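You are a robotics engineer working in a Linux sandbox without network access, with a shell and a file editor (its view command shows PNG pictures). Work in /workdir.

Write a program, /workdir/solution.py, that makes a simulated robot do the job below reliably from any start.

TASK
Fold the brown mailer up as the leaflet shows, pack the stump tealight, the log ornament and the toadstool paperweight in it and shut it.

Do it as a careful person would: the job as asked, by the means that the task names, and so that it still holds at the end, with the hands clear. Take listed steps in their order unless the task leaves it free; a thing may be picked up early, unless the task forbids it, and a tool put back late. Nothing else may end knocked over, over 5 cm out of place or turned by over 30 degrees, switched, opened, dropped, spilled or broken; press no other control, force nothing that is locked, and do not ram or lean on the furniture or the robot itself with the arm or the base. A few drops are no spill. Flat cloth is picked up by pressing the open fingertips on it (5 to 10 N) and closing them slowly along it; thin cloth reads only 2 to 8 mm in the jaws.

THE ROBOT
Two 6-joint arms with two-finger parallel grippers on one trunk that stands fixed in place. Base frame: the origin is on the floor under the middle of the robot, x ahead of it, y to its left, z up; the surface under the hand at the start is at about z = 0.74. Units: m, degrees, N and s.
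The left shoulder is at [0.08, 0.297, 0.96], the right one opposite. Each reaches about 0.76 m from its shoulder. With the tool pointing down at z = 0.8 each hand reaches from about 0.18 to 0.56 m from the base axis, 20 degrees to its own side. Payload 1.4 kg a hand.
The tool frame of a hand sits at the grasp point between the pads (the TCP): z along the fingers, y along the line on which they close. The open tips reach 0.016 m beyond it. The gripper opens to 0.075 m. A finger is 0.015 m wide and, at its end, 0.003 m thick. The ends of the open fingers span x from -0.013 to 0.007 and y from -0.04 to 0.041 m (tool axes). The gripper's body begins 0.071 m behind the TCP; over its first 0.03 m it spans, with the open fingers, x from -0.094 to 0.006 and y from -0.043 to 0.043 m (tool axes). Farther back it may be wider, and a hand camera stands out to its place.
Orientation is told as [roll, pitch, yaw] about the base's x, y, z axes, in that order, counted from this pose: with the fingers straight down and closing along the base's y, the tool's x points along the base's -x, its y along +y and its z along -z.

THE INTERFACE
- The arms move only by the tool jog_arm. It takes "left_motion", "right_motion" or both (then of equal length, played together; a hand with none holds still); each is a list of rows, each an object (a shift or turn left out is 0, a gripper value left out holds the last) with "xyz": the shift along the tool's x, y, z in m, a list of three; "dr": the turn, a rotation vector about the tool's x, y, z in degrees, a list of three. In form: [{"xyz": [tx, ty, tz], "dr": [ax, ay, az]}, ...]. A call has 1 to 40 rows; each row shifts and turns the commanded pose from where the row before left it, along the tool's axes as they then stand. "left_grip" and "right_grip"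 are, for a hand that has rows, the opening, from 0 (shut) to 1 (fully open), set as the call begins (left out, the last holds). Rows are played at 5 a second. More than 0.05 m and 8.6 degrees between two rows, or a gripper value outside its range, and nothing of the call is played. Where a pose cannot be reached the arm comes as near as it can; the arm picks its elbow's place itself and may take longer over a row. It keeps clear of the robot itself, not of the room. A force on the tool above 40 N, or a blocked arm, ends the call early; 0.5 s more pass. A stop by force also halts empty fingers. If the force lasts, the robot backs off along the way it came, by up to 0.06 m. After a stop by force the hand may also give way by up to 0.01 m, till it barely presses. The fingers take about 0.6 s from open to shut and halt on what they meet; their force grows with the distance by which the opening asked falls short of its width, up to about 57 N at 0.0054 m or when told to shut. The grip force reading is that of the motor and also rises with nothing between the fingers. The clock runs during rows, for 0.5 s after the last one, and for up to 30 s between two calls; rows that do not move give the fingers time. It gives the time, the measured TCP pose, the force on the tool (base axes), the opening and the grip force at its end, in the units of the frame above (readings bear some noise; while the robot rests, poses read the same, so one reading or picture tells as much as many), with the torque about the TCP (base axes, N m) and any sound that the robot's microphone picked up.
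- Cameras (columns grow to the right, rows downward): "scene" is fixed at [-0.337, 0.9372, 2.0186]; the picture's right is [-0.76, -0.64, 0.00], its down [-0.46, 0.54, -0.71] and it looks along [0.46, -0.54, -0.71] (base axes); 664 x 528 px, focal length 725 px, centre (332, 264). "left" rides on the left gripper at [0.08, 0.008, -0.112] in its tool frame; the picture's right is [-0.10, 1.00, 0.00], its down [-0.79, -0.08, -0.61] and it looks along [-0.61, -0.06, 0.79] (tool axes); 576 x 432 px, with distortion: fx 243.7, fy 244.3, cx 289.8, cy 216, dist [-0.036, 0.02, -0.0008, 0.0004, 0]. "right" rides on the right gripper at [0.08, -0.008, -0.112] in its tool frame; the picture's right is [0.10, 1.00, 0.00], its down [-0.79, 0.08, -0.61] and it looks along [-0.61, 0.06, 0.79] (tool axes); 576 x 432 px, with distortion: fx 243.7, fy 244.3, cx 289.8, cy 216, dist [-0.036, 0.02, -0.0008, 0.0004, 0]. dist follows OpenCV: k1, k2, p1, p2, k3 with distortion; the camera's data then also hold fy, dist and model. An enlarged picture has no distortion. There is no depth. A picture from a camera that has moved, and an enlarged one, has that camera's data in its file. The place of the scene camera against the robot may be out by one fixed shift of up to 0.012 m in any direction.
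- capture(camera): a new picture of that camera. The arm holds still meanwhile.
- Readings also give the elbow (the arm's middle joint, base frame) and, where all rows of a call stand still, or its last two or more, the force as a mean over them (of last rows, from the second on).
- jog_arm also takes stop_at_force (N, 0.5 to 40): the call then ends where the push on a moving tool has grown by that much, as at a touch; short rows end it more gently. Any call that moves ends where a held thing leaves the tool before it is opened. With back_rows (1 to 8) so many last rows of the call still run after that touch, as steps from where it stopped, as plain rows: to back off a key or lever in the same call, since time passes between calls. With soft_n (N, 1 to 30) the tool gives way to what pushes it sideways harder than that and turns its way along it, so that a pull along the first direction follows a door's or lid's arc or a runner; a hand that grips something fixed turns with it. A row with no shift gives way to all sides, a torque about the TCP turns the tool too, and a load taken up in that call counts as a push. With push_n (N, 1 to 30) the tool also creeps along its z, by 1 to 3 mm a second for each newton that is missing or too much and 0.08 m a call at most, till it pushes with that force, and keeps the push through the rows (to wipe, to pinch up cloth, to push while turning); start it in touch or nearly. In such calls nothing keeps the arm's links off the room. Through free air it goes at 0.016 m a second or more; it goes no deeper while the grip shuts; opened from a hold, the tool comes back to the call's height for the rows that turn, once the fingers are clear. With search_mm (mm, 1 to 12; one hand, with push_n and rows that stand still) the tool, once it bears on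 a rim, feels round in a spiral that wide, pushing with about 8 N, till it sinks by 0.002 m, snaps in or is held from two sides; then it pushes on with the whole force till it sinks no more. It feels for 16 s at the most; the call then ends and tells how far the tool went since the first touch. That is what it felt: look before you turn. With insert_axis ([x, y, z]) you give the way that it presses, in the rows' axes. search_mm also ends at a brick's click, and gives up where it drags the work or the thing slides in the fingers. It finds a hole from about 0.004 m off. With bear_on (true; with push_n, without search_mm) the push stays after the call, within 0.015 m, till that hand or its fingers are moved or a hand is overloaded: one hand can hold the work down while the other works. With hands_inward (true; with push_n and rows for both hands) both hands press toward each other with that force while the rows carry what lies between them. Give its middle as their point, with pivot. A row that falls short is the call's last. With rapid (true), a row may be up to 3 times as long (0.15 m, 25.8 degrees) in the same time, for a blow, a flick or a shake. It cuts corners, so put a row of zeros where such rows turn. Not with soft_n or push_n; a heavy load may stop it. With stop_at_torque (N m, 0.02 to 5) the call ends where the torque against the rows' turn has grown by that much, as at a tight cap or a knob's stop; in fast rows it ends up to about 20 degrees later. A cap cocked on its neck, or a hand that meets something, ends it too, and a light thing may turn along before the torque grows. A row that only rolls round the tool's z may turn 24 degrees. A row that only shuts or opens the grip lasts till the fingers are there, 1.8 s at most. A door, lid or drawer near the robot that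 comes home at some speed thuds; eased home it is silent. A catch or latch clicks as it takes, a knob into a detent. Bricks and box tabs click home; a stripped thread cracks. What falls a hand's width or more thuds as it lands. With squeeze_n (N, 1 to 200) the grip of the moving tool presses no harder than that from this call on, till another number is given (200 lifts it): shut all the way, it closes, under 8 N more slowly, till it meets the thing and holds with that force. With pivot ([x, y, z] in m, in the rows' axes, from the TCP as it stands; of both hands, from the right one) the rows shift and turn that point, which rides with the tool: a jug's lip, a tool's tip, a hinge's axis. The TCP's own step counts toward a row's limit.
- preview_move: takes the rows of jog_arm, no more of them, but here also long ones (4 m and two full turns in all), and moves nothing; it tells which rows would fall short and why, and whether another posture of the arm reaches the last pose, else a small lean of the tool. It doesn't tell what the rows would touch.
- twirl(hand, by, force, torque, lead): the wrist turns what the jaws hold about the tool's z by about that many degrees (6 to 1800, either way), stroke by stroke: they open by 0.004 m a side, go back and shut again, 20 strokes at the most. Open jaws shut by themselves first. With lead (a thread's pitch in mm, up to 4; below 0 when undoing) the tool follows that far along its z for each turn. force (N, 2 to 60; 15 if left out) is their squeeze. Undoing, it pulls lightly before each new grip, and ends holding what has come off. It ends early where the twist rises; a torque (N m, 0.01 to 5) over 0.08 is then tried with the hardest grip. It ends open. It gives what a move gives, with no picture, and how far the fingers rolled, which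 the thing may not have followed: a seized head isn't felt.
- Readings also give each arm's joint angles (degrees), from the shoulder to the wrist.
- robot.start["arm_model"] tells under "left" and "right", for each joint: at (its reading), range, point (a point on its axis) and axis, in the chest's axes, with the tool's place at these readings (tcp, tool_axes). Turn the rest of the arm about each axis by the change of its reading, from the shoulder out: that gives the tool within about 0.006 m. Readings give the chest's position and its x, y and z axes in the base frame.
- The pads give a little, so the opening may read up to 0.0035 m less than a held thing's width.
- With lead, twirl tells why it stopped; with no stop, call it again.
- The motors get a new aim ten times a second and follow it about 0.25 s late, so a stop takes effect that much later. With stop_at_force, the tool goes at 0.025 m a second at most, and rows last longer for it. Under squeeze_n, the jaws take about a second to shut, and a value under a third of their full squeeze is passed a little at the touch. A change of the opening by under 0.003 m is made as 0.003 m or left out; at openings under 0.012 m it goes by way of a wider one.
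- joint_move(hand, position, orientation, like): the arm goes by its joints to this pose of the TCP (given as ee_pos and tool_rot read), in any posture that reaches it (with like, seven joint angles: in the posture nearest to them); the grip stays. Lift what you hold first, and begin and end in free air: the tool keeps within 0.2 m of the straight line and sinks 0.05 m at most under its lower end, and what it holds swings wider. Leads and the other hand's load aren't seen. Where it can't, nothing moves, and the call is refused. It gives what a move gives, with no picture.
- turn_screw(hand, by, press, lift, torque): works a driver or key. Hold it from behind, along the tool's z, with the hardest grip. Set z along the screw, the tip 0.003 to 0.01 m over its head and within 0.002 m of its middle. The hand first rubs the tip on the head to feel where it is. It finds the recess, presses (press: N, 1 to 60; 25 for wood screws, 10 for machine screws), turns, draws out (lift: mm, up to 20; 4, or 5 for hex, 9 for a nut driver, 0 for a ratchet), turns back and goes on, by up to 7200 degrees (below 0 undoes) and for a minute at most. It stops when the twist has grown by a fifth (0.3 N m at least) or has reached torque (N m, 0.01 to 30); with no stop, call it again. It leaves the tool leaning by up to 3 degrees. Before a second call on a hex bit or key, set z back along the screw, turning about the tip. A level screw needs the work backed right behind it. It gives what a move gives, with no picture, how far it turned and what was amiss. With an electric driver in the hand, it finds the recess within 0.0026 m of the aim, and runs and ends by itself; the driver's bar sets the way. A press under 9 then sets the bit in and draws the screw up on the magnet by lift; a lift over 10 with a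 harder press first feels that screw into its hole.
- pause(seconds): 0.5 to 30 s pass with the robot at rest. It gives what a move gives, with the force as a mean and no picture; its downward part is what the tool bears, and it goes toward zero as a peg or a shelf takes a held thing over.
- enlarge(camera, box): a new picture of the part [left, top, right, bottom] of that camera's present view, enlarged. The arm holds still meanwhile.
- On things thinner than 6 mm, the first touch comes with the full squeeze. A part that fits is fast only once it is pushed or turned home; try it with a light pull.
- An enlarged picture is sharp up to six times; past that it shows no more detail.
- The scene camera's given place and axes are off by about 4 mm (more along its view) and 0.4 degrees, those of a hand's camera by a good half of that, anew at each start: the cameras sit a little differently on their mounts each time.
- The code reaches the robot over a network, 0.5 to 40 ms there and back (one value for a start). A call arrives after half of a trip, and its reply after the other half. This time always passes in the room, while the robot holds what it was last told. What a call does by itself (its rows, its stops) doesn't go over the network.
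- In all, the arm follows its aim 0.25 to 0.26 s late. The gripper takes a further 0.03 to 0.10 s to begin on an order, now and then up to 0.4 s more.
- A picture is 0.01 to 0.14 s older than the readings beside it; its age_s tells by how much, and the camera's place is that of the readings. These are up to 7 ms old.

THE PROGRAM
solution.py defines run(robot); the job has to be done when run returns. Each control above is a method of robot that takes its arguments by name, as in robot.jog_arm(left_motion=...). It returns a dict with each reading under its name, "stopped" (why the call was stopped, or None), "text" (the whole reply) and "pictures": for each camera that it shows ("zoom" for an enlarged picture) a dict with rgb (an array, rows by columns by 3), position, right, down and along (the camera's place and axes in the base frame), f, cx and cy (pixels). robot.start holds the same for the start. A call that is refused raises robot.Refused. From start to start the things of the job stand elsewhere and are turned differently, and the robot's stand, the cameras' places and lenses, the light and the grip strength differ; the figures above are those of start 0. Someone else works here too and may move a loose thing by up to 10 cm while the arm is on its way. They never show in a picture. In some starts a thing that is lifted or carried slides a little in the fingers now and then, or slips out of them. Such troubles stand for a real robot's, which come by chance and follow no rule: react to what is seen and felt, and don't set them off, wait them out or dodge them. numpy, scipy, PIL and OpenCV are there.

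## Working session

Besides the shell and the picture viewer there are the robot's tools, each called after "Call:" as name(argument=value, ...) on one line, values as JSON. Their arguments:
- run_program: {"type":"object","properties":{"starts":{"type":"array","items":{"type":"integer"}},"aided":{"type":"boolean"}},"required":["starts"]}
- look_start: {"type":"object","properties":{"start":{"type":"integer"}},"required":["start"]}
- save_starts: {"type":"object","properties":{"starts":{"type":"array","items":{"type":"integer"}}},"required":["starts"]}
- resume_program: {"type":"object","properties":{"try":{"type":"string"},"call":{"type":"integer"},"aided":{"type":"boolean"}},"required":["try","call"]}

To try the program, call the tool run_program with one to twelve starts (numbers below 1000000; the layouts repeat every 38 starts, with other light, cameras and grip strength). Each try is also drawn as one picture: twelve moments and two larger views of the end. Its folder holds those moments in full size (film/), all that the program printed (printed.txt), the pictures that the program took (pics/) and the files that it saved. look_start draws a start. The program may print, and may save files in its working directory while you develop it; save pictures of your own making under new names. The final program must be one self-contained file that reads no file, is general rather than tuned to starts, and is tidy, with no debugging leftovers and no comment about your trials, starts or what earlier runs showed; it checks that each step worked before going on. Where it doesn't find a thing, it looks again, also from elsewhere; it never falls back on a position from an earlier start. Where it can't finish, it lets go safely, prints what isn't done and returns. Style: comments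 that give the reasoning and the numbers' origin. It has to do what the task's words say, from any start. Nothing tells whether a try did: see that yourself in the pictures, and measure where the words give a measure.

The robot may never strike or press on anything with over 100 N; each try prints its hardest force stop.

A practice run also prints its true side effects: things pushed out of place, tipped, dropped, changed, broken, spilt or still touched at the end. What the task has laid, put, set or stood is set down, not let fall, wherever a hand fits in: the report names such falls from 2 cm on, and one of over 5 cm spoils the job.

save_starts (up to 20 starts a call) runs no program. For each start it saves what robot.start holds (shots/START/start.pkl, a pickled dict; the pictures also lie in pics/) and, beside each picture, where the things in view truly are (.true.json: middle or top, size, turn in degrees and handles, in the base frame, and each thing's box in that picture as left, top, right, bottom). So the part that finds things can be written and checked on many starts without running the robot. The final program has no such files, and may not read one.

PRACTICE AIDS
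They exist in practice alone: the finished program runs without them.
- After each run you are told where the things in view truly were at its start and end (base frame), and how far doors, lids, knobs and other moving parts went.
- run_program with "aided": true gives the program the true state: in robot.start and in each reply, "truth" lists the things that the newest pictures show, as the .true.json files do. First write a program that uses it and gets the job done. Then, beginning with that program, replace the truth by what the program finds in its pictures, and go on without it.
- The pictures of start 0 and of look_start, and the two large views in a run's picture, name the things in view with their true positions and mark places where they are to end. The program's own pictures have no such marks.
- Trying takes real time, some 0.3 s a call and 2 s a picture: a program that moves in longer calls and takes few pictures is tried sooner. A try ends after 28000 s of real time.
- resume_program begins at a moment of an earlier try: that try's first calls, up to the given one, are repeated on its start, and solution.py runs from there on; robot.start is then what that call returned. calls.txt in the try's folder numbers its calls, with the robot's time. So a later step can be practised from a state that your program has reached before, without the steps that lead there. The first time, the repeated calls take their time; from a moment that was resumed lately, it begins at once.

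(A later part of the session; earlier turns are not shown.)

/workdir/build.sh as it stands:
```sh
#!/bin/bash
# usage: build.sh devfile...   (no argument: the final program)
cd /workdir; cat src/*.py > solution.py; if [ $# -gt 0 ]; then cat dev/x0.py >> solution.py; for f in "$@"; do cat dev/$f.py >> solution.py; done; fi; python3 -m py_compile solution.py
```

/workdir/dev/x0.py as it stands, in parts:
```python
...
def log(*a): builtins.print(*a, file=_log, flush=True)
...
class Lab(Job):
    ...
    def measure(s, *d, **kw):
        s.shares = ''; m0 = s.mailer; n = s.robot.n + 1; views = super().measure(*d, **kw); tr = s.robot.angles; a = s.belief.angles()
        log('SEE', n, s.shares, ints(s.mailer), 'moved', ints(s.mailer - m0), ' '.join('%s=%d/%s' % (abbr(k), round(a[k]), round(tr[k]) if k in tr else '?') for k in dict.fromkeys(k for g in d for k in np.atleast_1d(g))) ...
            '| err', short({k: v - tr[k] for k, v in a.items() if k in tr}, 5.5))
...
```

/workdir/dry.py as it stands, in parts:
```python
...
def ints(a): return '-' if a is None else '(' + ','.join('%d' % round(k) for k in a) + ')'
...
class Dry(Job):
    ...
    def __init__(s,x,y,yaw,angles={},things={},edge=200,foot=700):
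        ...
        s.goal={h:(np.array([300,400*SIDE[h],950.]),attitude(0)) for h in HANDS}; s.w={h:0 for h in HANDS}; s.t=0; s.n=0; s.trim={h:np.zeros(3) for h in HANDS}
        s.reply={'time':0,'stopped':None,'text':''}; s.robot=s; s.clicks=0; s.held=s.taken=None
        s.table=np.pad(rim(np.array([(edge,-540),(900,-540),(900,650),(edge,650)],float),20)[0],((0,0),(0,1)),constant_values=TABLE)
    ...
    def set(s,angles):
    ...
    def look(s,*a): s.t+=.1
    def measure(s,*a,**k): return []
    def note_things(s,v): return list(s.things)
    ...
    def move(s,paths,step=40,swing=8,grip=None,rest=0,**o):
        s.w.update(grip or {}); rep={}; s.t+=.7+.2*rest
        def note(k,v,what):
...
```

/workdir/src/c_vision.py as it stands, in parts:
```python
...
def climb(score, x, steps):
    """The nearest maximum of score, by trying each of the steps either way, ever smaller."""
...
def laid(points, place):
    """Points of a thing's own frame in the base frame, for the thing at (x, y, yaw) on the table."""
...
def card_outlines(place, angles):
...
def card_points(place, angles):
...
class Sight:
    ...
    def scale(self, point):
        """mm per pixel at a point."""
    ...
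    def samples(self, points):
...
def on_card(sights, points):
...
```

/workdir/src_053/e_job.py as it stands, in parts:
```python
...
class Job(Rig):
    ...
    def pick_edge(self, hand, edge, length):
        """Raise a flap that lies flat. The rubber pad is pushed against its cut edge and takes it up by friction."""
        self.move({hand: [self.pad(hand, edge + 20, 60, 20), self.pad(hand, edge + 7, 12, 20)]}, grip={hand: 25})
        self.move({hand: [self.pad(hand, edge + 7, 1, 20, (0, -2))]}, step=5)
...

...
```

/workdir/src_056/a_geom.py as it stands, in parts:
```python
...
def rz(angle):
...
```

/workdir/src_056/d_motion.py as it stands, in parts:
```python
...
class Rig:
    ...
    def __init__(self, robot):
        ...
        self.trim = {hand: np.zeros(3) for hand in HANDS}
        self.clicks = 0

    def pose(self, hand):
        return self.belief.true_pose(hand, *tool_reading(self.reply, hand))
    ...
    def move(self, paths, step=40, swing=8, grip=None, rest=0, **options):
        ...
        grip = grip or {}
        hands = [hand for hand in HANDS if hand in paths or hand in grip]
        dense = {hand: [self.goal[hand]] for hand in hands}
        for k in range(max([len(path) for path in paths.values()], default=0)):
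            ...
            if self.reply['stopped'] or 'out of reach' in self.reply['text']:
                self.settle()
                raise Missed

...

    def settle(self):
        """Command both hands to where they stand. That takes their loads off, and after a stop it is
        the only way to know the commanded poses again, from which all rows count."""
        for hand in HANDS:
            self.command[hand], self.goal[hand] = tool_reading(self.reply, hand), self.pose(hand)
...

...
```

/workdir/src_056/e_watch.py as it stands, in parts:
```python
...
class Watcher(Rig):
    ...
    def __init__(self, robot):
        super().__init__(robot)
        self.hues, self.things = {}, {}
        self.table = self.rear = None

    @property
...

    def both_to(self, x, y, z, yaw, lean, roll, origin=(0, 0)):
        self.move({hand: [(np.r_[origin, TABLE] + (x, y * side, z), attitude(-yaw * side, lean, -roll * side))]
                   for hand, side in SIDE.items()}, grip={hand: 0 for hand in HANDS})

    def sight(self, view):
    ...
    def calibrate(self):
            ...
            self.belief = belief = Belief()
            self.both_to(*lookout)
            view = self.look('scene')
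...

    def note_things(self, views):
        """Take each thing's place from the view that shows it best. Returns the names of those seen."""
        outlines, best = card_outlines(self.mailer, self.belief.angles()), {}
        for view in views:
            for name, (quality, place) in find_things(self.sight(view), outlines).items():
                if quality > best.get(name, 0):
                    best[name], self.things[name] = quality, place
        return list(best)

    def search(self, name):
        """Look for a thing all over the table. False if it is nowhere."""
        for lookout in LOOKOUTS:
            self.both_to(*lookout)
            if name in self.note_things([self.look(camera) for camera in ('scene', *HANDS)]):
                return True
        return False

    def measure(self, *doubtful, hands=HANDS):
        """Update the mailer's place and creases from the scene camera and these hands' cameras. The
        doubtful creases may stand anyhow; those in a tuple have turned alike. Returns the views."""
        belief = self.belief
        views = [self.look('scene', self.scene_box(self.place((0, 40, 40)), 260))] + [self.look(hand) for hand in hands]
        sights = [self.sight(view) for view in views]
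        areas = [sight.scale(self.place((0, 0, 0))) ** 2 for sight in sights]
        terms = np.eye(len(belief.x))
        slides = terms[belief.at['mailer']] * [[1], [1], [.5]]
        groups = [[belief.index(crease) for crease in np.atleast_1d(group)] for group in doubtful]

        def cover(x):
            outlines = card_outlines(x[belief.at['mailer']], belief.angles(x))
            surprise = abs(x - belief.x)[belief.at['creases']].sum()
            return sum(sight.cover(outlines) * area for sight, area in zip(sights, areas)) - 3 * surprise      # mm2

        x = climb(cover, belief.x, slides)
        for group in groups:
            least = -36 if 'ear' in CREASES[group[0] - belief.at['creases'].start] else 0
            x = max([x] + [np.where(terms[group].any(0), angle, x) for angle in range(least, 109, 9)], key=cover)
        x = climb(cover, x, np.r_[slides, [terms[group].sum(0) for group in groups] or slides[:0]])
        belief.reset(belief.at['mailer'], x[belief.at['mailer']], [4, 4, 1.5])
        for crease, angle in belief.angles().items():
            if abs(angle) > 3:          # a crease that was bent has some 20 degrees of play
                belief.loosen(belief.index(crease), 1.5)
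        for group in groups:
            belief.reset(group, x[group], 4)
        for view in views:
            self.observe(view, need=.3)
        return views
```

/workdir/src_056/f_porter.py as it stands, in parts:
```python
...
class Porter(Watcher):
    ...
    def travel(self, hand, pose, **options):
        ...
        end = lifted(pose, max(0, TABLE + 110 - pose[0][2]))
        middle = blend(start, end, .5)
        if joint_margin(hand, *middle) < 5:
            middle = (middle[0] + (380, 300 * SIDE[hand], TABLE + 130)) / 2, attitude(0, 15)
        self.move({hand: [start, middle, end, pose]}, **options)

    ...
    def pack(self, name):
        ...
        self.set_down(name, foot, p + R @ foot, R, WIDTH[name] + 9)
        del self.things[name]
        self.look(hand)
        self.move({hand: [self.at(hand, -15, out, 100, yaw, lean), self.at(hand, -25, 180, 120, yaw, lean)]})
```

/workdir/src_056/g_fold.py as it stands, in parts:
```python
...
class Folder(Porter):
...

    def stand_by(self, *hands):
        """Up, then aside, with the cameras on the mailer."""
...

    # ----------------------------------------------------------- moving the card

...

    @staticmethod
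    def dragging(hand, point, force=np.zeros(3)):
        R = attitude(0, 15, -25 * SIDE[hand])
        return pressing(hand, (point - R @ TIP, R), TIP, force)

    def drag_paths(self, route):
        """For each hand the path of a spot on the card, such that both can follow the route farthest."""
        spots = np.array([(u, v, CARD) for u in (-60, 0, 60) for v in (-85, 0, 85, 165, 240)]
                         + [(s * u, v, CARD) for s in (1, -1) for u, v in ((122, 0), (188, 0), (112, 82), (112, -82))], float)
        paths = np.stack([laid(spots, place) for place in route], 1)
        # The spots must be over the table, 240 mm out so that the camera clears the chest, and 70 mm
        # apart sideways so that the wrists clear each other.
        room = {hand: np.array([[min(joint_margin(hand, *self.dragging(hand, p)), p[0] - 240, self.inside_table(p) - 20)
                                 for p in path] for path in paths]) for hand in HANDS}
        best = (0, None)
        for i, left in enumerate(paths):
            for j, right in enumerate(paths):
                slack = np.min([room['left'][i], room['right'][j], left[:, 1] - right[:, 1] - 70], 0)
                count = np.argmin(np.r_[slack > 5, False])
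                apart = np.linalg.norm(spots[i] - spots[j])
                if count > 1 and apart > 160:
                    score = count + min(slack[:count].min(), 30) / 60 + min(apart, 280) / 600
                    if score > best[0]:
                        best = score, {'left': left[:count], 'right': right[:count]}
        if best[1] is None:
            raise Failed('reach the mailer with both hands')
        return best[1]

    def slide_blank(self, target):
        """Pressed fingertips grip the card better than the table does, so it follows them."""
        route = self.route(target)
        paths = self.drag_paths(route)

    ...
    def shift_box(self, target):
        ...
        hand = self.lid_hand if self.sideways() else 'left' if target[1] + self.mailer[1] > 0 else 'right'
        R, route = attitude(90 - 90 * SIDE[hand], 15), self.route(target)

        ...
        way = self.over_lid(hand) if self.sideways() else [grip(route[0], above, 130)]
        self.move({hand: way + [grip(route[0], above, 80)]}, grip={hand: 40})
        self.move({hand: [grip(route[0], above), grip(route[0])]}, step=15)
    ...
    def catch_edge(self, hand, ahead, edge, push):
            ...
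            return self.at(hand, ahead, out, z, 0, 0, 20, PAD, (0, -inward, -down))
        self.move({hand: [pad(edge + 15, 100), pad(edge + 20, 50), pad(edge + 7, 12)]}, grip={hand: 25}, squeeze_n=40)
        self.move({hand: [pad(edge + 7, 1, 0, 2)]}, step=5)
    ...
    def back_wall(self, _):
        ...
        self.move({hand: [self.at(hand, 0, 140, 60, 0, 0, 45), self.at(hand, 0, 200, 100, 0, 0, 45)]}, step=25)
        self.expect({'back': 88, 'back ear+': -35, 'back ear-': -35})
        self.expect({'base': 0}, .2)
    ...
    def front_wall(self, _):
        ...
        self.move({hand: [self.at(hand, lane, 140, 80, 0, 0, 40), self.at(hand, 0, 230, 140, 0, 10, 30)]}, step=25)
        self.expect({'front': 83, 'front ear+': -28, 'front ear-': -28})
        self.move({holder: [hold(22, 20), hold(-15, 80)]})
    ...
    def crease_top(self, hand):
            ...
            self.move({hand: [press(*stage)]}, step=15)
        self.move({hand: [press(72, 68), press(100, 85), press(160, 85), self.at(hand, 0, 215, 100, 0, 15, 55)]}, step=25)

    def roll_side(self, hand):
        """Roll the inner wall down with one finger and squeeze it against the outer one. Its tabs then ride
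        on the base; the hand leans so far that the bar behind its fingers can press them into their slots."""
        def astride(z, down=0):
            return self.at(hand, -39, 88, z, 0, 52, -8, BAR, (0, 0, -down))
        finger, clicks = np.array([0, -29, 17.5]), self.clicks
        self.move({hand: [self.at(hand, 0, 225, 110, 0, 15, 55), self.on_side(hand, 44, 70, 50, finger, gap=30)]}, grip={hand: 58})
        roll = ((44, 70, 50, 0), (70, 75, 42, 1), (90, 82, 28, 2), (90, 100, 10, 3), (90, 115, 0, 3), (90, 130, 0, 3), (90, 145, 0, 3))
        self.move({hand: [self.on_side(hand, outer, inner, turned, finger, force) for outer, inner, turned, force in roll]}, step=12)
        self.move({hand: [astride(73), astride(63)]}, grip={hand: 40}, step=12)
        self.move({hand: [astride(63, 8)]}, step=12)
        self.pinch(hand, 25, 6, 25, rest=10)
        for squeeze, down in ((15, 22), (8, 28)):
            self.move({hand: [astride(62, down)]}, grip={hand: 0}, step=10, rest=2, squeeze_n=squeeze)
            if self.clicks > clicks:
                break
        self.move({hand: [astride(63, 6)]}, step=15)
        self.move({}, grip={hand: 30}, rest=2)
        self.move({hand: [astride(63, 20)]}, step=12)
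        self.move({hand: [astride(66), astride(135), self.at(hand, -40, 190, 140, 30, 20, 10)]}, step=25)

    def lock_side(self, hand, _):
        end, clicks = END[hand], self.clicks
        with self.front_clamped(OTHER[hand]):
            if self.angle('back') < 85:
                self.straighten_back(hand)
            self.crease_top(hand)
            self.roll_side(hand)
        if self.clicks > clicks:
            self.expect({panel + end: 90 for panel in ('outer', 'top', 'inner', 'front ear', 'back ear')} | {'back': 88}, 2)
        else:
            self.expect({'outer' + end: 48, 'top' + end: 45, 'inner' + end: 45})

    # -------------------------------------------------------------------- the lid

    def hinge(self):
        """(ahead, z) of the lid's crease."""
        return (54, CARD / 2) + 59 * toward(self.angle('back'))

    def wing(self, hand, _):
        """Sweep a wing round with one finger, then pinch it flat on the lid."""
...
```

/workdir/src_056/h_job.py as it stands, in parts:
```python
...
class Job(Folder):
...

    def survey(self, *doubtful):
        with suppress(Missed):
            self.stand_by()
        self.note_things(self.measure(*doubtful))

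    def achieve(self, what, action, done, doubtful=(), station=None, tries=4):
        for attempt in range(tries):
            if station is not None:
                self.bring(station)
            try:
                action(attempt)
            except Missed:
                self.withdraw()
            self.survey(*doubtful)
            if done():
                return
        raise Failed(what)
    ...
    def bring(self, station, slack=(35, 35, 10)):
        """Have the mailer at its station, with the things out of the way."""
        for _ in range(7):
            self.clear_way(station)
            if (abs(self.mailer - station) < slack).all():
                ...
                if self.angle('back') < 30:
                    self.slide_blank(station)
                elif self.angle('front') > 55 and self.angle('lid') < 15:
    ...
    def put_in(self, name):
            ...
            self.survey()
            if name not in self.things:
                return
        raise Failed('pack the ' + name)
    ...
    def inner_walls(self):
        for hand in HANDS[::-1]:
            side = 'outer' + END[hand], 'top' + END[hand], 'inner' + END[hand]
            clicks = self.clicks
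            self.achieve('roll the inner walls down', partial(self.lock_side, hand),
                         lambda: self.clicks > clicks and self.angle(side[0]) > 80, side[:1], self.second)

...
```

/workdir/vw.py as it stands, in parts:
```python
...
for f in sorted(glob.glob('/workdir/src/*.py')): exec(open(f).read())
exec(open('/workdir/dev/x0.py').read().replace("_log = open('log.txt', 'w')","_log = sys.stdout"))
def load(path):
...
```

```bash
cd /workdir && ls runs | tail -14; grep -n -A32 'TRY roll' runs/056_start26/log.txt | cut -c1-230 | sed -n 1,110p
```

```text
054_start22
054_start25
054_start26
055_start22
056_start0
056_start15
056_start20
056_start22
056_start25
056_start26
056_start29
056_start3
056_start5
056_start8
184:TRY roll the inner walls down 0 229
185-  360s front_clamped:230 L (-70,60,95)>(-72,61,95) F(0,-1,0) w40.0 | F:68 B:61 fe+:89 o+:42 t+:7 i+:26 fe-:89 be-:89 o-:44 t-:6 i-:28 (423,8,-90,0)
186-  362s front_clamped:231 L (-54,45,27)>(-55,42,29) F(-1,0,-2) w40.0 | F:68 B:61 fe+:89 o+:42 t+:7 i+:26 fe-:89 be-:89 o-:44 t-:6 i-:28 (423,8,-90,0)
187-  364s front_clamped:232 L (-54,45,27)>(-54,42,30) F(1,0,0) w2.2 | F:89 B:64 fe+:89 o+:42 t+:7 i+:26 fe-:89 be-:89 o-:43 t-:6 i-:28 (422,8,-91,0)
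188-  366s front_clamped:233 L (-100,88,-20)>(-57,44,27) F(2,-1,-20) w2.2 | F:90 B:64 fe+:89 o+:42 t+:7 i+:26 fe-:89 be-:89 o-:43 t-:6 i-:28 (422,8,-91,0)
189-  370s straighten_back:234 R (130,105,108)>(131,107,111) F(3,0,-1) w0.0 | F:90 B:66 be+:83 fe-:89 be-:89 o-:43 t-:6 i-:28 (422,8,-91,0)
190-  371s straighten_back:235 R (46,105,108)>(53,108,109) F(-2,1,-2) w0.0 | F:91 be+:88 w+:12 o+:41 t+:7 i+:26 fe-:89 be-:89 o-:43 t-:6 i-:28 (422,8,-91,1)
191-  373s straighten_back:236 R (20,190,135)>(20,191,132) F(-2,-1,0) w0.0 | F:90 B:84 fe+:89 t+:7 i+:26 fe-:89 be-:89 o-:43 t-:6 i-:28 (422,8,-91,0)
192-  375s crease_top:237 R (0,151,63)>(1,152,65) F(-2,0,0) w0.0 | F:90 fe+:89 be+:83 o+:41 t+:7 i+:26 fe-:89 be-:89 o-:43 t-:6 (422,8,-91,0)
193-  377s crease_top:238 R (-8,77,73)>(-3,83,76) F(1,-5,-2) w0.0 | F:90 fe+:90 be+:90 o+:90 t+:16 i+:37 fe-:89 be-:89 o-:43 t-:6 (422,8,-91,0)
194-  377s crease_top:239 R (-16,73,63)>(-3,79,72) F(3,-4,-6) w0.0 | F:90 fe+:92 be+:91 o+:90 t+:24 i+:47 fe-:89 be-:89 o-:43 t-:6 (422,8,-91,0)
195-  379s crease_top:240 R (-32,76,33)>(-11,70,57) F(0,0,-5) w0.0 | F:90 fe+:90 be+:89 o+:89 t+:60 i+:54 fe-:89 be-:89 o-:43 t-:6 (422,8,-91,0)
196-  380s crease_top:241 R (-53,88,-3)>(-12,68,51) F(0,-1,-13) w0.0 | F:90 fe+:90 be+:92 o+:90 t+:83 i+:36 fe-:89 be-:89 o-:43 t-:6 (422,8,-91,0)
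197-  381s crease_top:242 R (-81,107,-35)>(-14,68,47) F(2,-3,-23) w0.0 | F:90 fe+:91 be+:93 o+:90 t+:86 i+:35 fe-:89 be-:89 o-:43 t-:6 (422,8,-91,0)
198-  384s crease_top:243 R (0,215,100)>(0,217,99) F(3,2,-1) w0.0 | F:90 B:83 fe+:89 t+:46 i+:27 fe-:89 be-:89 o-:43 t-:6 i-:28 (422,8,-91,0)
199-  386s roll_side:244 R (0,166,75)>(2,166,76) F(-1,-1,1) w58.6 | F:90 fe+:89 be+:83 o+:50 t+:46 i+:27 fe-:89 be-:89 o-:43 t-:6 (422,8,-91,0)
200-  390s roll_side:245 R (-9,109,19)>(-1,97,30) F(1,3,-3) w58.6 | F:90 fe+:89 be+:89 o+:88 t+:88 i+:61 fe-:89 be-:89 o-:43 t-:6 (422,8,-91,0)
201-  391s roll_side:246 R (32,95,16)>(35,84,22) F(2,1,-2) w39.7 | F:90 B:83 fe+:89 be+:89 o+:88 t+:87 i+:65 fe-:89 be-:89 o-:43 (422,8,-91,0)
202-  392s roll_side:247 R (11,109,-12)>(32,86,15) F(0,2,-6) w39.7 | F:90 B:84 fe+:89 be+:89 o+:89 t+:89 i+:68 fe-:89 be-:89 o-:43 (422,8,-91,0)
203-  396s roll_side:248 R (11,109,-12)>(32,86,16) F(2,-2,-11) w24.2 | F:90 B:84 fe+:95 be+:92 o+:91 t+:81 i+:84 fe-:89 be-:89 o-:43 (423,8,-91,0)
204-  398s roll_side:249 R (-31,136,-53)>(29,86,11) F(2,-2,-25) w23.9 | F:90 B:84 fe+:95 be+:92 o+:90 t+:82 i+:84 fe-:89 be-:89 o-:43 (423,8,-91,0)
205-  400s roll_side:250 R (-50,149,-68)>(25,88,4) F(2,-2,-28) w24.2 | F:90 B:84 fe+:92 be+:91 o+:90 t+:82 i+:84 fe-:89 be-:89 o-:43 (423,8,-91,0)
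206-  402s roll_side:251 R (16,105,-5)>(32,86,16) F(1,-1,-8) w23.9 | F:90 B:84 fe+:92 be+:91 o+:90 t+:81 i+:84 fe-:89 be-:89 o-:43 (423,8,-91,0)
207-  403s roll_side:252 R (16,105,-5)>(32,87,17) F(0,0,-5) w30.1 | F:90 B:84 fe+:89 be+:89 o+:89 t+:84 i+:79 fe-:89 be-:89 o-:43 (423,8,-91,0)
208-  405s roll_side:253 R (-24,132,-47)>(30,86,11) F(2,0,-19) w30.1 | F:90 B:84 fe+:89 be+:89 o+:89 t+:91 i+:72 fe-:89 be-:89 o-:43 (423,8,-91,0)
209-  408s roll_side:254 R (-40,190,140)>(-39,191,141) F(-1,1,0) w29.8 | F:90 B:84 fe+:89 t+:52 i+:48 fe-:89 be-:89 o-:43 t-:6 i-:28 (423,8,-91,0)
210-  410s front_clamped:255 L (-54,45,27)>(-54,41,30) F(1,-1,-1) w2.2 | F:89 B:84 fe+:89 t+:52 i+:48 fe-:89 be-:89 o-:43 t-:6 i-:28 (423,8,-91,0)
211-  411s front_clamped:256 L (-54,45,27)>(-54,42,29) F(1,0,-1) w30.1 | F:83 B:84 fe+:89 t+:52 i+:48 fe-:89 be-:89 o-:43 t-:6 i-:28 (423,8,-91,0)
212-  412s front_clamped:257 L (-50,170,140)>(-51,168,136) F(0,0,1) w30.1 | fe+:89 o+:52 t+:52 i+:48 fe-:89 be-:89 o-:43 t-:6 i-:28 (423,8,-91,0)
213-  414s stand_by:258 L (-42,200,150)>(-42,197,150) F(4,-1,2) w30.1 R (-38,200,150)>(-37,202,150) F(0,-1,0) w29.8 | fe+:89 be+:83 o+:52 t+:52 i+:48 fe-:89 o-:43 t-:6 i-:28 (423,8,-91,0)
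214-SEE 259  0.37 0.47 0.52 (422,6,-91) moved (0,2,0) o+=49/52 | err 
215:TRY roll the inner walls down 1 261
216-  417s front_clamped:262 L (-55,60,95)>(-56,61,95) F(-2,0,0) w40.0 | F:83 t+:52 i+:48 fe-:89 be-:89 o-:43 t-:6 i-:28 (423,8,-91,0)
217-  418s front_clamped:263 L (-54,45,27)>(-55,43,29) F(0,-1,0) w40.0 | F:83 B:84 fe+:89 t+:52 i+:48 fe-:89 be-:89 o-:43 t-:6 i-:28 (423,8,-91,0)
218-  421s front_clamped:264 L (-54,45,27)>(-54,43,27) F(-1,0,0) w2.2 | F:90 B:81 fe+:89 t+:52 i+:48 fe-:89 be-:89 o-:43 t-:6 i-:28 (423,8,-91,0)
219-  422s front_clamped:265 L (-100,88,-20)>(-56,46,26) F(1,-1,-19) w2.2 | F:90 B:80 fe+:89 t+:52 i+:48 fe-:89 be-:89 o-:43 t-:6 i-:28 (423,8,-91,0)
220-  426s straighten_back:266 R (130,105,108)>(131,107,111) F(0,0,0) w0.0 | F:90 B:80 be+:83 i+:48 fe-:89 be-:89 o-:43 t-:6 i-:28 (423,7,-91,0)
221-  427s straighten_back:267 R (46,105,108)>(58,108,111) F(-5,0,0) w0.0 | base:3 F:92 be+:86 w+:9 o+:51 t+:52 i+:48 fe-:89 be-:89 o-:43 t-:6 i-:28 (423,7,-91,3)
222-  429s straighten_back:268 R (20,190,135)>(20,191,133) F(-2,0,0) w0.0 | F:90 B:84 o+:51 t+:52 i+:48 fe-:89 be-:89 o-:43 t-:6 i-:28 (423,7,-91,0)
223-  431s crease_top:269 R (0,118,67)>(2,119,70) F(0,-1,-2) w0.0 | F:90 fe+:89 be+:83 o+:51 t+:52 i+:48 fe-:89 be-:89 o-:43 t-:6 (423,7,-91,0)
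224-  433s crease_top:270 R (-7,77,43)>(2,73,60) F(0,-1,-4) w0.0 | F:90 fe+:89 be+:124 o+:80 t+:61 i+:52 fe-:89 be-:89 o-:43 t-:6 (423,7,-91,0)
225-  434s crease_top:271 R (-16,73,63)>(-10,73,65) F(-1,1,1) w0.0 | F:90 fe+:89 be+:86 o+:64 t+:61 i+:54 fe-:89 be-:89 o-:43 t-:6 (423,7,-91,0)
226-  435s crease_top:272 R (-32,76,32)>(-12,69,60) F(1,0,-6) w0.0 | F:90 fe+:89 be+:97 o+:69 t+:59 i+:57 fe-:89 be-:89 o-:43 t-:6 (423,7,-91,0)
227-  436s crease_top:273 R (-53,89,-4)>(-12,64,53) F(-2,2,-11) w0.0 | F:90 fe+:89 be+:112 o+:76 t+:51 i+:65 fe-:89 be-:89 o-:43 t-:6 (423,7,-91,0)
228-  437s crease_top:274 R (-81,108,-36)>(-14,64,47) F(-2,4,-16) w0.0 | F:90 fe+:89 be+:120 o+:80 t+:50 i+:67 fe-:89 be-:89 o-:43 t-:6 (423,7,-91,0)
229-  440s crease_top:275 R (0,215,100)>(0,217,98) F(3,2,-2) w0.0 | F:90 B:84 o+:52 t+:52 i+:48 fe-:89 be-:89 o-:43 t-:6 i-:28 (423,7,-91,0)
230-  442s roll_side:276 R (0,166,75)>(2,166,77) F(1,0,-1) w58.3 | F:90 fe+:89 be+:83 o+:52 t+:52 i+:48 fe-:89 be-:89 o-:43 t-:6 (423,7,-91,0)
231-  446s roll_side:277 R (-9,109,19)>(-1,75,41) F(3,3,-7) w58.6 | F:90 B:89 fe+:91 be+:125 o+:90 t+:37 i+:80 fe-:89 be-:89 o-:43 (423,7,-91,0)
232-  447s roll_side:278 R (32,95,16)>(48,74,46) F(7,-3,-10) w46.8 | F:89 B:89 fe+:105 be+:122 o+:91 t+:30 i+:89 fe-:89 o-:43 (426,8,-89,0)
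233-  448s roll_side:279 R (11,109,-12)>(47,74,44) F(6,-1,-13) w45.9 | F:89 B:89 fe+:110 be+:120 o+:91 t+:30 i+:91 fe-:89 be-:89 o-:43 (426,8,-89,0)
234-  452s roll_side:280 R (11,109,-12)>(36,91,19) F(2,-2,-10) w11.2 | F:89 B:86 fe+:90 be+:90 o+:90 t+:69 i+:111 fe-:89 be-:89 o-:43 (426,8,-89,0)
235-  455s roll_side:281 R (-30,137,-53)>(33,91,14) F(2,-3,-22) w11.5 | F:89 B:86 fe+:90 be+:90 o+:90 t+:71 i+:109 fe-:89 be-:89 o-:43 (426,8,-89,0)
236-  457s roll_side:282 R (-49,150,-68)>(29,93,8) F(1,-2,-25) w12.1 | F:89 B:86 fe+:90 be+:90 o+:90 t+:74 i+:106 fe-:89 be-:89 o-:43 (426,8,-89,0)
237-  459s roll_side:283 R (16,105,-5)>(37,91,19) F(0,-2,-6) w12.1 | F:89 B:86 fe+:90 be+:90 o+:90 t+:76 i+:104 fe-:89 be-:89 o-:43 (426,8,-89,0)
238-  460s roll_side:284 R (16,105,-5)>(37,91,19) F(0,0,-4) w30.1 | F:90 B:86 fe+:90 be+:90 o+:90 t+:78 i+:101 fe-:89 be-:89 o-:43 (426,8,-89,0)
239-!! #285 jog_arm 6 heard: click, click
240-  462s roll_side:285 R (-24,132,-47)>(34,90,13) F(-1,0,-17) w30.1 | F:89 B:88 fe+:90 be+:90 o+:90 t+:88 i+:93 fe-:89 be-:89 o-:43 (426,8,-89,0)
241-  465s roll_side:286 R (-40,190,140)>(-39,192,140) F(5,1,0) w30.1 | F:90 B:88 fe+:90 fe-:89 be-:89 o-:43 t-:6 i-:28 (426,8,-89,0)
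242-  467s front_clamped:287 L (-54,45,27)>(-52,42,27) F(1,-1,0) w2.2 | F:90 B:88 fe+:90 fe-:89 be-:89 o-:43 t-:6 i-:28 (426,8,-89,0)
243-  468s front_clamped:288 L (-54,45,27)>(-53,43,26) F(0,0,0) w30.4 | F:90 B:88 fe+:90 fe-:89 be-:89 o-:43 t-:6 i-:28 (426,8,-89,0)
244-  469s front_clamped:289 L (-50,170,140)>(-52,166,136) F(2,-1,1) w30.4 | fe+:90 o+:90 t+:86 i+:93 fe-:89 be-:89 o-:43 t-:6 i-:28 (426,8,-89,0)
245-  471s stand_by:290 L (-43,199,150)>(-44,196,149) F(3,-1,1) w30.4 R (-37,201,150)>(-36,201,151) F(1,0,0) w30.1 | fe+:90 o+:90 t+:86 i+:93 fe-:89 be-:89 o-:43 t-:6 i-:28 (426,8,-89,0)
246-SEE 291  0.39 0.57 0.52 (425,6,-90) moved (3,1,1) o+=88/90 | err 
247:TRY roll the inner walls down 0 293
248-  474s front_clamped:294 R (-54,60,95)>(-54,63,96) F(2,-1,0) w40.0 | F:90 fe+:90 be+:90 o+:90 t+:86 i+:93 t-:6 i-:28 (426,8,-89,0)
249-  475s front_clamped:295 R (-54,45,27)>(-52,45,31) F(0,0,0) w40.0 | F:90 B:88 fe+:90 be+:90 o+:90 t+:86 i+:93 t-:6 i-:28 (426,8,-89,0)
250-  478s front_clamped:296 R (-54,45,27)>(-54,45,30) F(1,0,-1) w2.2 | F:90 B:88 fe+:90 be+:90 o+:90 t+:86 i+:93 t-:6 i-:28 (427,8,-89,0)
251-  479s front_clamped:297 R (-101,90,-22)>(-56,48,25) F(2,-2,-20) w2.2 | F:90 B:88 fe+:90 be+:90 o+:90 t+:86 i+:93 t-:6 i-:28 (427,8,-89,0)
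252-  482s crease_top:298 L (0,148,66)>(0,146,68) F(-3,-1,1) w0.0 | F:90 fe+:90 be+:90 o+:90 t+:86 i+:93 fe-:89 be-:89 o-:43 t-:6 i-:28 (427,8,-89,0)
253-  484s crease_top:299 L (-8,77,74)>(-5,82,76) F(0,-5,-2) w0.0 | F:90 fe+:90 o+:90 t+:86 i+:93 fe-:90 be-:90 o-:90 t-:16 i-:40 (427,8,-89,0)
254-  485s crease_top:300 L (-16,73,63)>(-5,70,77) F(1,-3,-4) w0.0 | F:90 fe+:90 o+:90 t+:86 i+:93 fe-:90 be-:90 o-:90 t-:21 i-:51 (427,8,-89,0)
255-  486s crease_top:301 L (-32,75,33)>(-9,66,62) F(-2,-1,-6) w0.0 | F:90 fe+:90 o+:90 t+:86 i+:93 fe-:90 be-:90 o-:90 t-:34 i-:79 (427,8,-89,0)
256-  487s crease_top:302 L (-52,86,-2)>(-10,64,55) F(-1,0,-12) w0.0 | F:90 fe+:90 o+:90 t+:86 i+:93 fe-:90 be-:90 o-:90 t-:86 i-:39 (427,8,-89,0)
257-  488s crease_top:303 L (-79,104,-33)>(-14,64,51) F(0,-1,-21) w0.0 | F:90 fe+:90 be+:90 o+:90 t+:86 i+:93 fe-:90 be-:90 o-:90 t-:99 i-:39 (427,8,-89,0)
258-  492s crease_top:304 L (0,215,100)>(-3,213,99) F(2,2,0) w0.0 | F:90 B:88 fe+:90 be+:90 o+:90 t+:86 i+:93 t-:53 i-:39 (427,8,-89,0)
259-  493s roll_side:305 L (0,166,75)>(-1,162,73) F(-1,0,0) w58.0 | F:90 fe+:90 be+:90 o+:90 t+:86 i+:93 fe-:89 o-:49 t-:53 i-:39 (427,8,-89,0)
260-  497s roll_side:306 L (-9,109,20)>(1,78,42) F(4,2,-9) w59.2 | F:90 fe+:90 o+:90 t+:86 i+:93 fe-:89 be-:107 o-:78 t-:45 i-:76 (427,8,-89,0)
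261-!! #307 jog_arm 5 stopped in row 5 (left hand): the held thing left the tool; the commanded pose is now the measured one
262-  500s roll_side:309 L (22,82,19)>(22,81,19) F(1,-1,0) w40.0 | F:89 fe+:90 be+:90 o+:90 t+:86 i+:93 fe-:89 be-:89 o-:88 t-:51 i-:100 (432,10,-91,1)
263-!! WITHDRAW ['lock_side:1633', 'roll_side:1615', 'move:1959', 'move:812']
264-  503s withdraw:312 L (22,81,19)>(22,81,19) F(0,0,0) w60.1 R (-50,42,30)>(-49,43,30) F(0,0,0) w22.3 | F:89 fe+:90 be+:90 o+:90 t+:86 i+:93 fe-:89 be-:89 o-:84 t-:47 i-:86 (432,10,-91,0)
265-  504s withdraw:313 L (-1,80,38)>(3,78,39) F(-2,1,1) w60.1 R (-50,60,54)>(-52,59,52) F(-1,1,1) w22.3 | base:5 F:89 fe+:90 be+:90 o+:90 t+:86 i+:93 fe-:89 be-:89 o-:80 t-:45 i-:80 (414,13,-88,5)
266-  507s stand_by:314 L (-38,200,150)>(-39,200,150) F(2,1,1) w59.8 R (-42,200,150)>(-41,198,151) F(-3,0,0) w22.3 | F:89 B:89 t+:86 fe-:88 be-:86 o-:48 t-:24 i-:63 (324,111,-150,0)
267-  509s stand_by:317 L (-38,200,150)>(-39,200,150) F(0,0,0) w59.8 R (-42,200,150)>(-42,199,151) F(-1,0,0) w22.3 | F:89 B:89 t+:86 fe-:88 be-:86 o-:48 t-:24 i-:63 (324,111,-150,0)
268-SEE 318  0.33 0.28 0.33 (320,105,-94) moved (-105,99,-5) o-=93/48 | err o-:45 t-:-17 i-:-37
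269-  512s shift_box:321 L (-57,-30,80)>(-56,-29,82) F(0,-1,-2) w40.3 | base:5 F:89 B:89 lid:-2 tuck:-2 fe+:90 be+:90 o+:90 t+:86 i+:93 fe-:88 (324,110,-149,5)
270-  514s shift_box:322 L (-54,-30,30)>(-56,-30,60) F(3,-5,-27) w40.6 | F:89 B:88 lid:-5 fe+:90 be+:90 o+:90 t+:95 i+:86 fe-:88 (326,104,-147,0)
271-!! #323 jog_arm 5 the left forearm leant on something, up to 9 N
272-  517s shift_box:323 L (-54,-30,30)>(-43,-42,38) F(1,-1,-8) w0.0 | base:3 F:89 B:88 fe+:90 be+:90 o+:90 t+:93 i+:86 fe-:88 be-:86 (324,100,-146,3)
273-!! WITHDRAW ['bring:1829', 'shift_box:1378', 'pinch:864']
274-  520s withdraw:326 L (-43,-42,38)>(-43,-42,39) F(0,0,0) w20.1 R (88,292,151)>(88,292,151) F(0,0,0) w42.2 | base:4 F:89 B:88 fe+:90 be+:90 o+:90 t+:93 i+:86 fe-:88 be-:86 (325,99,-145,4)
275-  520s withdraw:327 L (-44,-33,67)>(-46,-31,65) F(0,1,1) w20.1 R (85,296,180)>(84,296,177) F(1,0,1) w42.2 | F:89 B:88 fe+:90 be+:90 o+:90 t+:93 i+:86 fe-:88 (325,96,-143,0)
276-  522s stand_by:328 L (-2,155,150)>(-2,154,150) F(2,1,1) w20.1 R (29,244,150)>(28,244,149) F(-1,1,0) w42.2 | F:89 be+:90 fe-:88 be-:86 o-:47 t-:24 i-:63 (325,96,-143,0)
277-  525s stand_by:331 L (-2,155,150)>(-2,154,150) F(0,1,0) w20.1 R (29,244,150)>(28,244,149) F(-1,0,0) w42.2 | F:89 be+:90 fe-:88 be-:86 o-:47 t-:24 i-:63 (325,96,-143,0)
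278-SEE 332  0.33 0.43 0.40 (326,91,-143) moved (6,-14,-49)  | err i+:7 o-:48 t-:-16 i-:-37
279-!! #335 jog_arm 18 right hand out of reach, approached as far as the arm can: row 17 (row 17: the arm would meet the other arm; short by 0.007 m and 1.0 degrees)
```

```bash
cd /workdir && python3 - <<'EOF'
import re
def sub(f, a, b, n=1):
    s=open(f).read(); assert s.count(a)>=1, (f,a); assert n==0 or s.count(a)==n, (f,a,s.count(a)); open(f,'w').write(s.replace(a,b))
def between(f, a, b, new):
    s=open(f).read(); i=s.index(a); j=s.index(b,i) if b else len(s); open(f,'w').write(s[:i]+new+s[j:])
d='src/d_motion.py'
sub(d,"""        self.clicks = 0

    def pose""","""        self.clicks, self.last_moved = 0, HANDS

    def pose""")
sub(d,"""        hands = [hand for hand in HANDS if hand in paths or hand in grip]
""","""        hands = self.last_moved = [hand for hand in HANDS if hand in paths or hand in grip]
        if grip:
            options.setdefault('squeeze_n', 200)        # lifts the limit of an earlier call
""")
sub(d,"""                self.settle()
                raise Missed""","""                self.settle(*hands)
                raise Missed""")
sub(d,'''    def settle(self):
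        """Command both hands to where they stand. That takes their loads off, and after a stop it is
        the only way to know the commanded poses again, from which all rows count."""
        for hand in HANDS:''','''    def settle(self, *hands):
        """Command the hands to where they stand. That takes their loads off, and after a stop it is
        the only way to know the commanded poses again, from which all rows count."""
        for hand in hands:''')

e='src/e_watch.py'
sub(e,"""        self.hues, self.things = {}, {}
""","""        self.hues, self.things = {}, {}
        self.lost, self.packed = set(SHAPES), set()
""")
between(e,"    def note_things","    def search",'''    def note_things(self, views):
        """Take each thing's place from the view that shows it best. A scrap of card may look like one,
        so a new place counts only once the old one was seen empty. Returns the names of those seen."""
        sights = [self.sight(view) for view in views]
        for name, place in self.things.items():
            core = laid((SHAPES[name] + 10 * UP) / 2, place)
            if min(sight.samples(core).mean() for sight in sights) < -.7:
                self.lost.add(name)
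        outlines, best = card_outlines(self.mailer, self.belief.angles()), {}
        for sight in sights:
            for name, (quality, place) in find_things(sight, outlines).items():
                if name not in self.packed and quality > best.get(name, (0,))[0]:
                    if name in self.lost or np.linalg.norm(place[:2] - self.things[name][:2]) < 25:
                        best[name] = quality, place
        self.things.update({name: place for name, (_, place) in best.items()})
        self.lost -= set(best)
        return list(best)

''')
between(e,"    def measure",None,'''    def measure(self, *doubtful, hands=HANDS):
        """Update the mailer's place and creases from the scene camera and these hands' cameras. The
        doubtful creases may stand anyhow; those in a tuple have turned alike. Returns the views and
        the share of the mailer, as it is now believed to be, where they show card."""
        belief = self.belief
        views = [self.look('scene', self.scene_box(self.place((0, 40, 40)), 260))] + [self.look(hand) for hand in hands]
        sights = [self.sight(view) for view in views]
        areas = [sight.scale(self.place((0, 0, 0))) ** 2 for sight in sights]
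        terms, where = np.eye(len(belief.x)), belief.at['mailer']
        slides = terms[where] * [[1], [1], [.5]]
        groups = [[belief.index(crease) for crease in np.atleast_1d(group)] for group in doubtful]

        def cover(x):       # in mm2, less a toll on each crease that stands otherwise than expected
            outlines = card_outlines(x[where], belief.angles(x))
            toll = np.minimum(20 * abs(x - belief.x)[belief.at['creases']], 500).sum()
            return sum(sight.cover(outlines) * area for sight, area in zip(sights, areas)) - toll

        def fit(place):
            x = belief.x.copy()
            x[where] = place
            x = climb(cover, x, slides)
            for group in groups:
                least = -36 if 'ear' in CREASES[group[0] - belief.at['creases'].start] else 0
                x = max([x] + [np.where(terms[group].any(0), angle, x) for angle in range(least, 109, 9)], key=cover)
            return climb(cover, x, np.r_[slides, [terms[group].sum(0) for group in groups] or slides[:0]])

        x = fit(self.mailer)
        if on_card(sights, card_points(x[where], belief.angles(x))) < .93:
            x = max([x] + [fit(place) for place in likely_places(sights, self.mailer, belief.angles())], key=cover)
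        belief.reset(where, x[where], [4, 4, 1.5])
        for crease, angle in belief.angles().items():
            if abs(angle) > 3:          # a crease that was bent has some 20 degrees of play
                belief.loosen(belief.index(crease), 1.5)
        for group in groups:
            belief.reset(group, x[group], 6)
        for view in views:
            self.observe(view, need=.3)
        return views, on_card(sights, card_points(self.mailer, belief.angles()))
''')
sub(e,'''    def both_to(self, x, y, z, yaw, lean, roll, origin=(0, 0)):
        self.move({hand: [(np.r_[origin, TABLE] + (x, y * side, z), attitude(-yaw * side, lean, -roll * side))]
                   for hand, side in SIDE.items()}, grip={hand: 0 for hand in HANDS})
''','''    def go_to(self, hands, x, y, z, yaw, lean, roll, origin=(0, 0)):
        self.move({hand: [(np.r_[origin, TABLE] + (x, y * SIDE[hand], z), attitude(-yaw * SIDE[hand], lean, -roll * SIDE[hand]))]
                   for hand in hands}, grip={hand: 0 for hand in hands})
''')
sub(e,"self.both_to(*","self.go_to(HANDS, *",0)

f='src/f_porter.py'
sub(f,"""        middle = blend(start, end, .5)
""","""        middle = blend(start, end, .5)
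        if np.linalg.norm(pose[0][:2] - self.goal[OTHER[hand]][0][:2]) < 250:
            self.go_to([OTHER[hand]], *LOOKOUTS[0])
""")
sub(f,"""        del self.things[name]
""","""        del self.things[name]
        self.packed.add(name)
""")

g='src/g_fold.py'
between(g,"    def stand_by","    # ----------------------------------------------------------- moving",'''    def raised(self, hand):
        """The hand's pose lifted so far that it clears the walls and the flaps."""
        return lifted(self.goal[hand], max(0, TABLE + 125 - self.goal[hand][0][2]))

    def stand_by(self):
        """Up, then aside, with the cameras on the mailer."""
        origin = np.r_[self.mailer[:2].clip((370, -60), (470, 60)), TABLE]
        paths = {}
        for hand in HANDS:
            paths[hand] = [self.raised(hand)]
            if hand == self.lid_hand and self.sideways() and self.angle('back') > 45 and self.spot(hand)[1] < 60:
                paths[hand] = self.over_lid(hand)[::-1]
            R = attitude(-45 * SIDE[hand], 25, -15 * SIDE[hand])
            paths[hand].append((origin + (-30, 220 * SIDE[hand], 200) - R @ TIP, R))
        self.move(paths)

    def withdraw(self):
        """After a move that went wrong: let go and get clear. The hand that moved last goes first,
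        while the other one still holds the mailer; fingers that may lie under a flap draw back."""
        for hand in sorted(HANDS, key=lambda hand: hand not in self.last_moved):
            self.settle(hand)
            p, R = self.goal[hand]
            with suppress(Missed):
                self.move({}, grip={hand: min(75, self.opening(hand) + 16)}, rest=3)
            with suppress(Missed):
                self.move({hand: [(p - 60 * abs(R[2, 1]) * R[:, 2], R)]}, step=15)
            with suppress(Missed):
                self.move({hand: [self.raised(hand)]}, step=20)

''')
between(g,"    @staticmethod\n    def dragging","    def slide_blank",'''    @staticmethod
    def dragging(hand, point, force=np.zeros(3)):
        # Close in, the hand leans back to keep its camera off the chest; far out, it leans ahead for reach.
        R = attitude(0, np.interp(point[0], (250, 360, 450, 560), (-20, 15, 15, 35)), -25 * SIDE[hand])
        return pressing(hand, (point - R @ TIP, R), TIP, force)

    def drag_paths(self, route, reserve):
        """For each hand the path of a spot on the card, such that both can follow the route farthest."""
        spots = np.array([(u, v, CARD) for u in (-60, 0, 60) for v in (-85, 0, 85, 165, 240)]
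                         + [(s * u, v, CARD) for s in (1, -1) for u, v in ((122, 0), (188, 0), (112, 82), (112, -82))], float)
        paths, points = np.stack([laid(spots, place) for place in route], 1), hand_points(0)

        def room(hand, spot):
            pose = self.dragging(hand, spot)
            return min(self.room(hand, (pose, lifted(pose, 50)), points), self.inside_table(spot) - 25)
        rooms = {hand: np.array([[room(hand, spot) for spot in path] for path in paths]) for hand in HANDS}
        best = (0, None)
        for i, left in enumerate(paths):
            for j, right in enumerate(paths):
                # 75 mm sideways between the tips let the wrists clear each other.
                slack = np.min([rooms['left'][i], rooms['right'][j], (left[:, 1] - right[:, 1] - 75) / 4], 0)
                count = np.argmin(np.r_[slack > reserve, False])
                apart = np.linalg.norm(spots[i] - spots[j])
                if count > 1 and apart > 160:
                    score = count + slack[:count].min() / 20 + min(apart, 280) / 600
                    if score > best[0]:
                        best = score, {'left': left[:count], 'right': right[:count]}
        if best[1] is None:
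            raise Failed('reach the mailer with both hands')
        return best[1]

''')
sub(g,"def slide_blank(self, target):","def slide_blank(self, target, reserve):")
sub(g,"self.drag_paths(route)","self.drag_paths(route, reserve)")
between(g,"        R, route = attitude(90 - 90","        self.move({hand: way + [grip(route[0], above, 80)]}",'''        route, points = self.route(target), hand_points(40)

        def pose(u, lean, place, v=-54, z=30):
            R = rz(place[2]) @ attitude(90 - 90 * SIDE[hand], lean)
            return laid(np.array([u * SIDE[hand], v, z]), place) - R @ TIP, R
        grip = max((partial(pose, u, lean) for lean in (15, 25, 35) for u in (30, 0, -30)),
                   key=lambda grip: min(5, self.room(hand, [grip(place, z=z) for place in route for z in (30, 80)], points)))
        above = -54 - 50 * cos(self.angle('front'))
        way = self.over_lid(hand) if self.sideways() else [grip(route[0], above, 130)]
        self.go_to([OTHER[hand]], *LOOKOUTS[0])
''')
sub(g,"grip={hand: 25}, squeeze_n=40)","grip={hand: 25})")
sub(g,"self.expect({'back': 88, 'back ear+': -35, 'back ear-': -35})","self.expect({'back': 84, 'back ear+': -25, 'back ear-': -25})")
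sub(g,"self.expect({'front': 83, 'front ear+': -28, 'front ear-': -28})","self.expect({'front': 82, 'front ear+': -17, 'front ear-': -17})")
sub(g,"""self.at(hand, 0, 215, 100, 0, 15, 55)]}, step=25)
""","""self.at(hand, 0, 215, 100, 0, 15, 55)]}, step=25)
        self.expect({'outer' + END[hand]: 50, 'top' + END[hand]: 49, 'inner' + END[hand]: 35})
""")
between(g,"    def roll_side","    # -------------------------------------------------------------------- the lid",'''    def roll_side(self, hand):
        """Take the side wall between the open fingers. The lower one brings the outer wall upright before
        the upper one rolls the inner wall down, which would else catch on the ears."""
        def fork(outer, radius, roll, lean=30, ahead=0, gap=2, force=4):
            out, z = (93.3, CARD / 2) + radius * toward(outer) + gap * toward(outer - 90)
            return self.at(hand, ahead, out, z, 0, lean, roll, (0, 22, 17.5), (0, *(force * toward(outer + 90))))
        self.move({hand: [self.at(hand, 0, 225, 110, 0, 15, 55), fork(22, 95, 62, 22, force=0), fork(45, 48, 62, 25, gap=14, force=0)]},
                  grip={hand: 44})
        self.move({hand: [fork(60, 46, 60), fork(75, 44, 57), fork(90, 42, 55)]}, step=12)
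        self.move({hand: [fork(90, 40, 40), fork(90, 34, 20, 40, 15), fork(90, 27, 0, 52, 32)]}, step=12, swing=6)
        self.expect({'inner' + END[hand]: 45})

    def press_side(self, hand):
        """Squeeze the two walls together, with the ridge free to rise: the tabs then ride over the base to
        their slots. The hand leans so far that the bar behind its fingers can press them in."""
        def astride(z, down=0):
            return self.at(hand, -39, 88, z, 0, 52, -8, BAR, (0, 0, -down))
        clicks = self.clicks
        for z, squeeze in ((69, 35), (75, 57)):
            self.move({hand: [astride(z)]}, step=12)
            self.move({}, grip={hand: 0}, rest=8, squeeze_n=squeeze)
            if self.opening(hand) < 17:     # three layers of card and some air
                break
        else:
            raise Missed
        self.move({hand: [astride(62, 26)]}, step=12)
        for opening, squeeze in ((0, 12), (0, 5), (20, 57)):    # the inner wall slides down as the grip eases
            if self.clicks == clicks:
                self.move({}, grip={hand: opening}, rest=4, squeeze_n=squeeze)
        self.move({hand: [astride(63, 4)]}, step=20)
        self.move({}, grip={hand: 30}, rest=2)
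        if self.clicks == clicks:
            self.move({hand: [astride(63, 22), astride(63, 4)]}, step=12)
        if self.clicks > clicks:
            self.expect({panel + END[hand]: 90 for panel in ('outer', 'top', 'inner', 'front ear', 'back ear')} | {'back': 88}, 2)
        self.move({hand: [astride(68), astride(135), self.at(hand, -40, 190, 140, 30, 20, 10)]}, step=25)

    def lock_side(self, hand, _):
        with self.front_clamped(OTHER[hand]):
            if self.angle('back') < 82:
                self.straighten_back(hand)
            if self.side_angles(hand)[1] < 55:
                self.crease_top(hand)
            self.roll_side(hand)
            self.press_side(hand)

''')

h='src/h_job.py'
between(h,"    def survey","    def achieve",'''    def survey(self, *doubtful):
        """Look the mailer and the things over; again from closer by if the mailer is not where it was."""
        for _ in range(3):
            with suppress(Missed):
                self.stand_by()
            before = self.mailer
            views, share = self.measure(*doubtful)
            if share > .85 and np.linalg.norm(self.mailer[:2] - before[:2]) < 30:
                self.note_things(views)
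                return
        raise Failed('make out how the mailer lies')

''')
sub(h,"""        for _ in range(7):
            self.clear_way(station)""","""        reserve = 0
        for _ in range(7):
            self.clear_way(station)""")
sub(h,"self.slide_blank(station)","self.slide_blank(station, reserve)")
sub(h,"""            except Missed:
                self.withdraw()
            self.survey()
        raise Failed('move""","""            except Missed:
                self.withdraw()
                reserve = min(reserve + 3, 9)
            self.survey()
        raise Failed('move""")
sub(h,"""            self.withdraw()
            if not self.search(name):""","""            self.withdraw()
            if name not in self.packed and not self.search(name):""")
sub(h,"if name not in self.things:\n                return","if name in self.packed:\n                return")
sub(h,"self.settle()","self.settle(*HANDS)")
sub(h,"""            side = 'outer' + END[hand], 'top' + END[hand], 'inner' + END[hand]
            clicks = self.clicks""","""            side, clicks = ('outer' + END[hand], 'inner' + END[hand]), self.clicks""")
sub(h,"> 80, side[:1], self.second)","> 80, side[:1], self.second)")
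x='dev/x0.py'
sub(x,"views = super().measure(*d, **kw); tr","views, share = super().measure(*d, **kw); tr")
sub(x,"log('SEE', n, s.shares, ints(s.mailer), 'moved', ints(s.mailer - m0),","log('SEE', n, s.shares, 'card%d' % (100 * share), ints(s.mailer), 'moved', ints(s.mailer - m0),")
sub(x,"        return views\n","        return views, share\n")
sub('dry.py',"def measure(s,*a,**k): return []","def measure(s,*a,**k): return [],1\n    def settle(s,*h): pass")
sub('dry.py',"s.clicks=0; s.held","s.clicks=0; s.lost=set(); s.packed=set(); s.held")
sub('dry.py',"s.w.update(grip or {}); rep={}","s.w.update(grip or {}); s.clicks+=o.get('squeeze_n')==12; rep={}")
EOF
python3 t1.py -70 700 8 2>&1 | cut -c1-170
```

```text
[390. -35.   0.] [420.   0. -90.]
== walls 36
back_wall:217 card 2 (r2 root-/front)
back_wall:218 card -2 (r0 root-/front)
front_wall:234 card -2 (l4 j5/tuck)
front_wall:236 card -3 (l0 j5/tuck)
front_wall:243 card -2 (l0 plate/lid)
shift_box:141 card -26 (l17 j5/tuck)
== all_ears 133
ear:276 chest 17 (l1 cam)
ear:280 card 0 (l4 root+/front ear-)
ear:276 chest 15 (r1 cam)
== outer_walls 198
base_held:253 card 2 (r0 plate/front ear+)
base_held:253 card 2 (l0 plate/front ear-)
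== inner_walls 255
crease_top:362 card -2 (r2 plate/inner+)
crease_top:365 card -2 (r0 plate/inner+)
crease_top:365 card -2 (r0 plate/inner+)
crease_top:365 card -2 (r0 plate/inner+)
crease_top:365 card -2 (r0 plate/inner+)
crease_top:366 card -2 (r0 plate/inner+)
roll_side:378 card -2 (r2 root-/inner+)
press_side:388 card -2 (r0 root-/inner+)
press_side:394 card -2 (r0 root-/inner+)
press_side:398 card -2 (r0 root-/inner+)
crease_top:362 card -2 (l2 plate/inner-)
crease_top:365 card -2 (l0 plate/inner-)
crease_top:365 card -2 (l0 plate/inner-)
crease_top:365 card -2 (l0 plate/inner-)
crease_top:365 card -2 (l0 plate/inner-)
crease_top:366 card -2 (l0 plate/inner-)
roll_side:378 card -2 (l2 root+/inner-)
press_side:388 card -2 (l0 root+/inner-)
press_side:394 card -2 (l0 root+/inner-)
press_side:398 card -2 (l0 root+/inner-)
== contents 341
== wings 411
wing:434 card 2 (r0 plate/wing+)
wing:436 card -2 (r0 plate/wing+)
wing:434 card 2 (l0 plate/wing-)
wing:436 card -2 (l0 plate/wing-)
== lid 467
crease_tuck:470 card -2 (r0 root+/lid)
crease_tuck:472 card -1 (r0 root-/tuck)
lower_lid:484 card -2 (r0 plate/tuck)
lower_lid:485 card -2 (r0 plate/wing+)
lower_lid:487 card -2 (r1 plate/tuck)
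tuck_in:507 card 3 (r0 root+/tuck)
tuck_in:507 card -2 (r0 root+/tuck)
tuck_in:507 card -2 (r0 root+/tuck)
tuck_in:507 card -2 (r0 plate/tuck)
tuck_in:507 card -2 (r0 plate/tuck)
tuck_in:509 card -2 (r0 root-/tuck)
516.3999999999975
```

```bash
cd /workdir && ./build.sh none && cp -r src src_057
```

```text
(no output)
```

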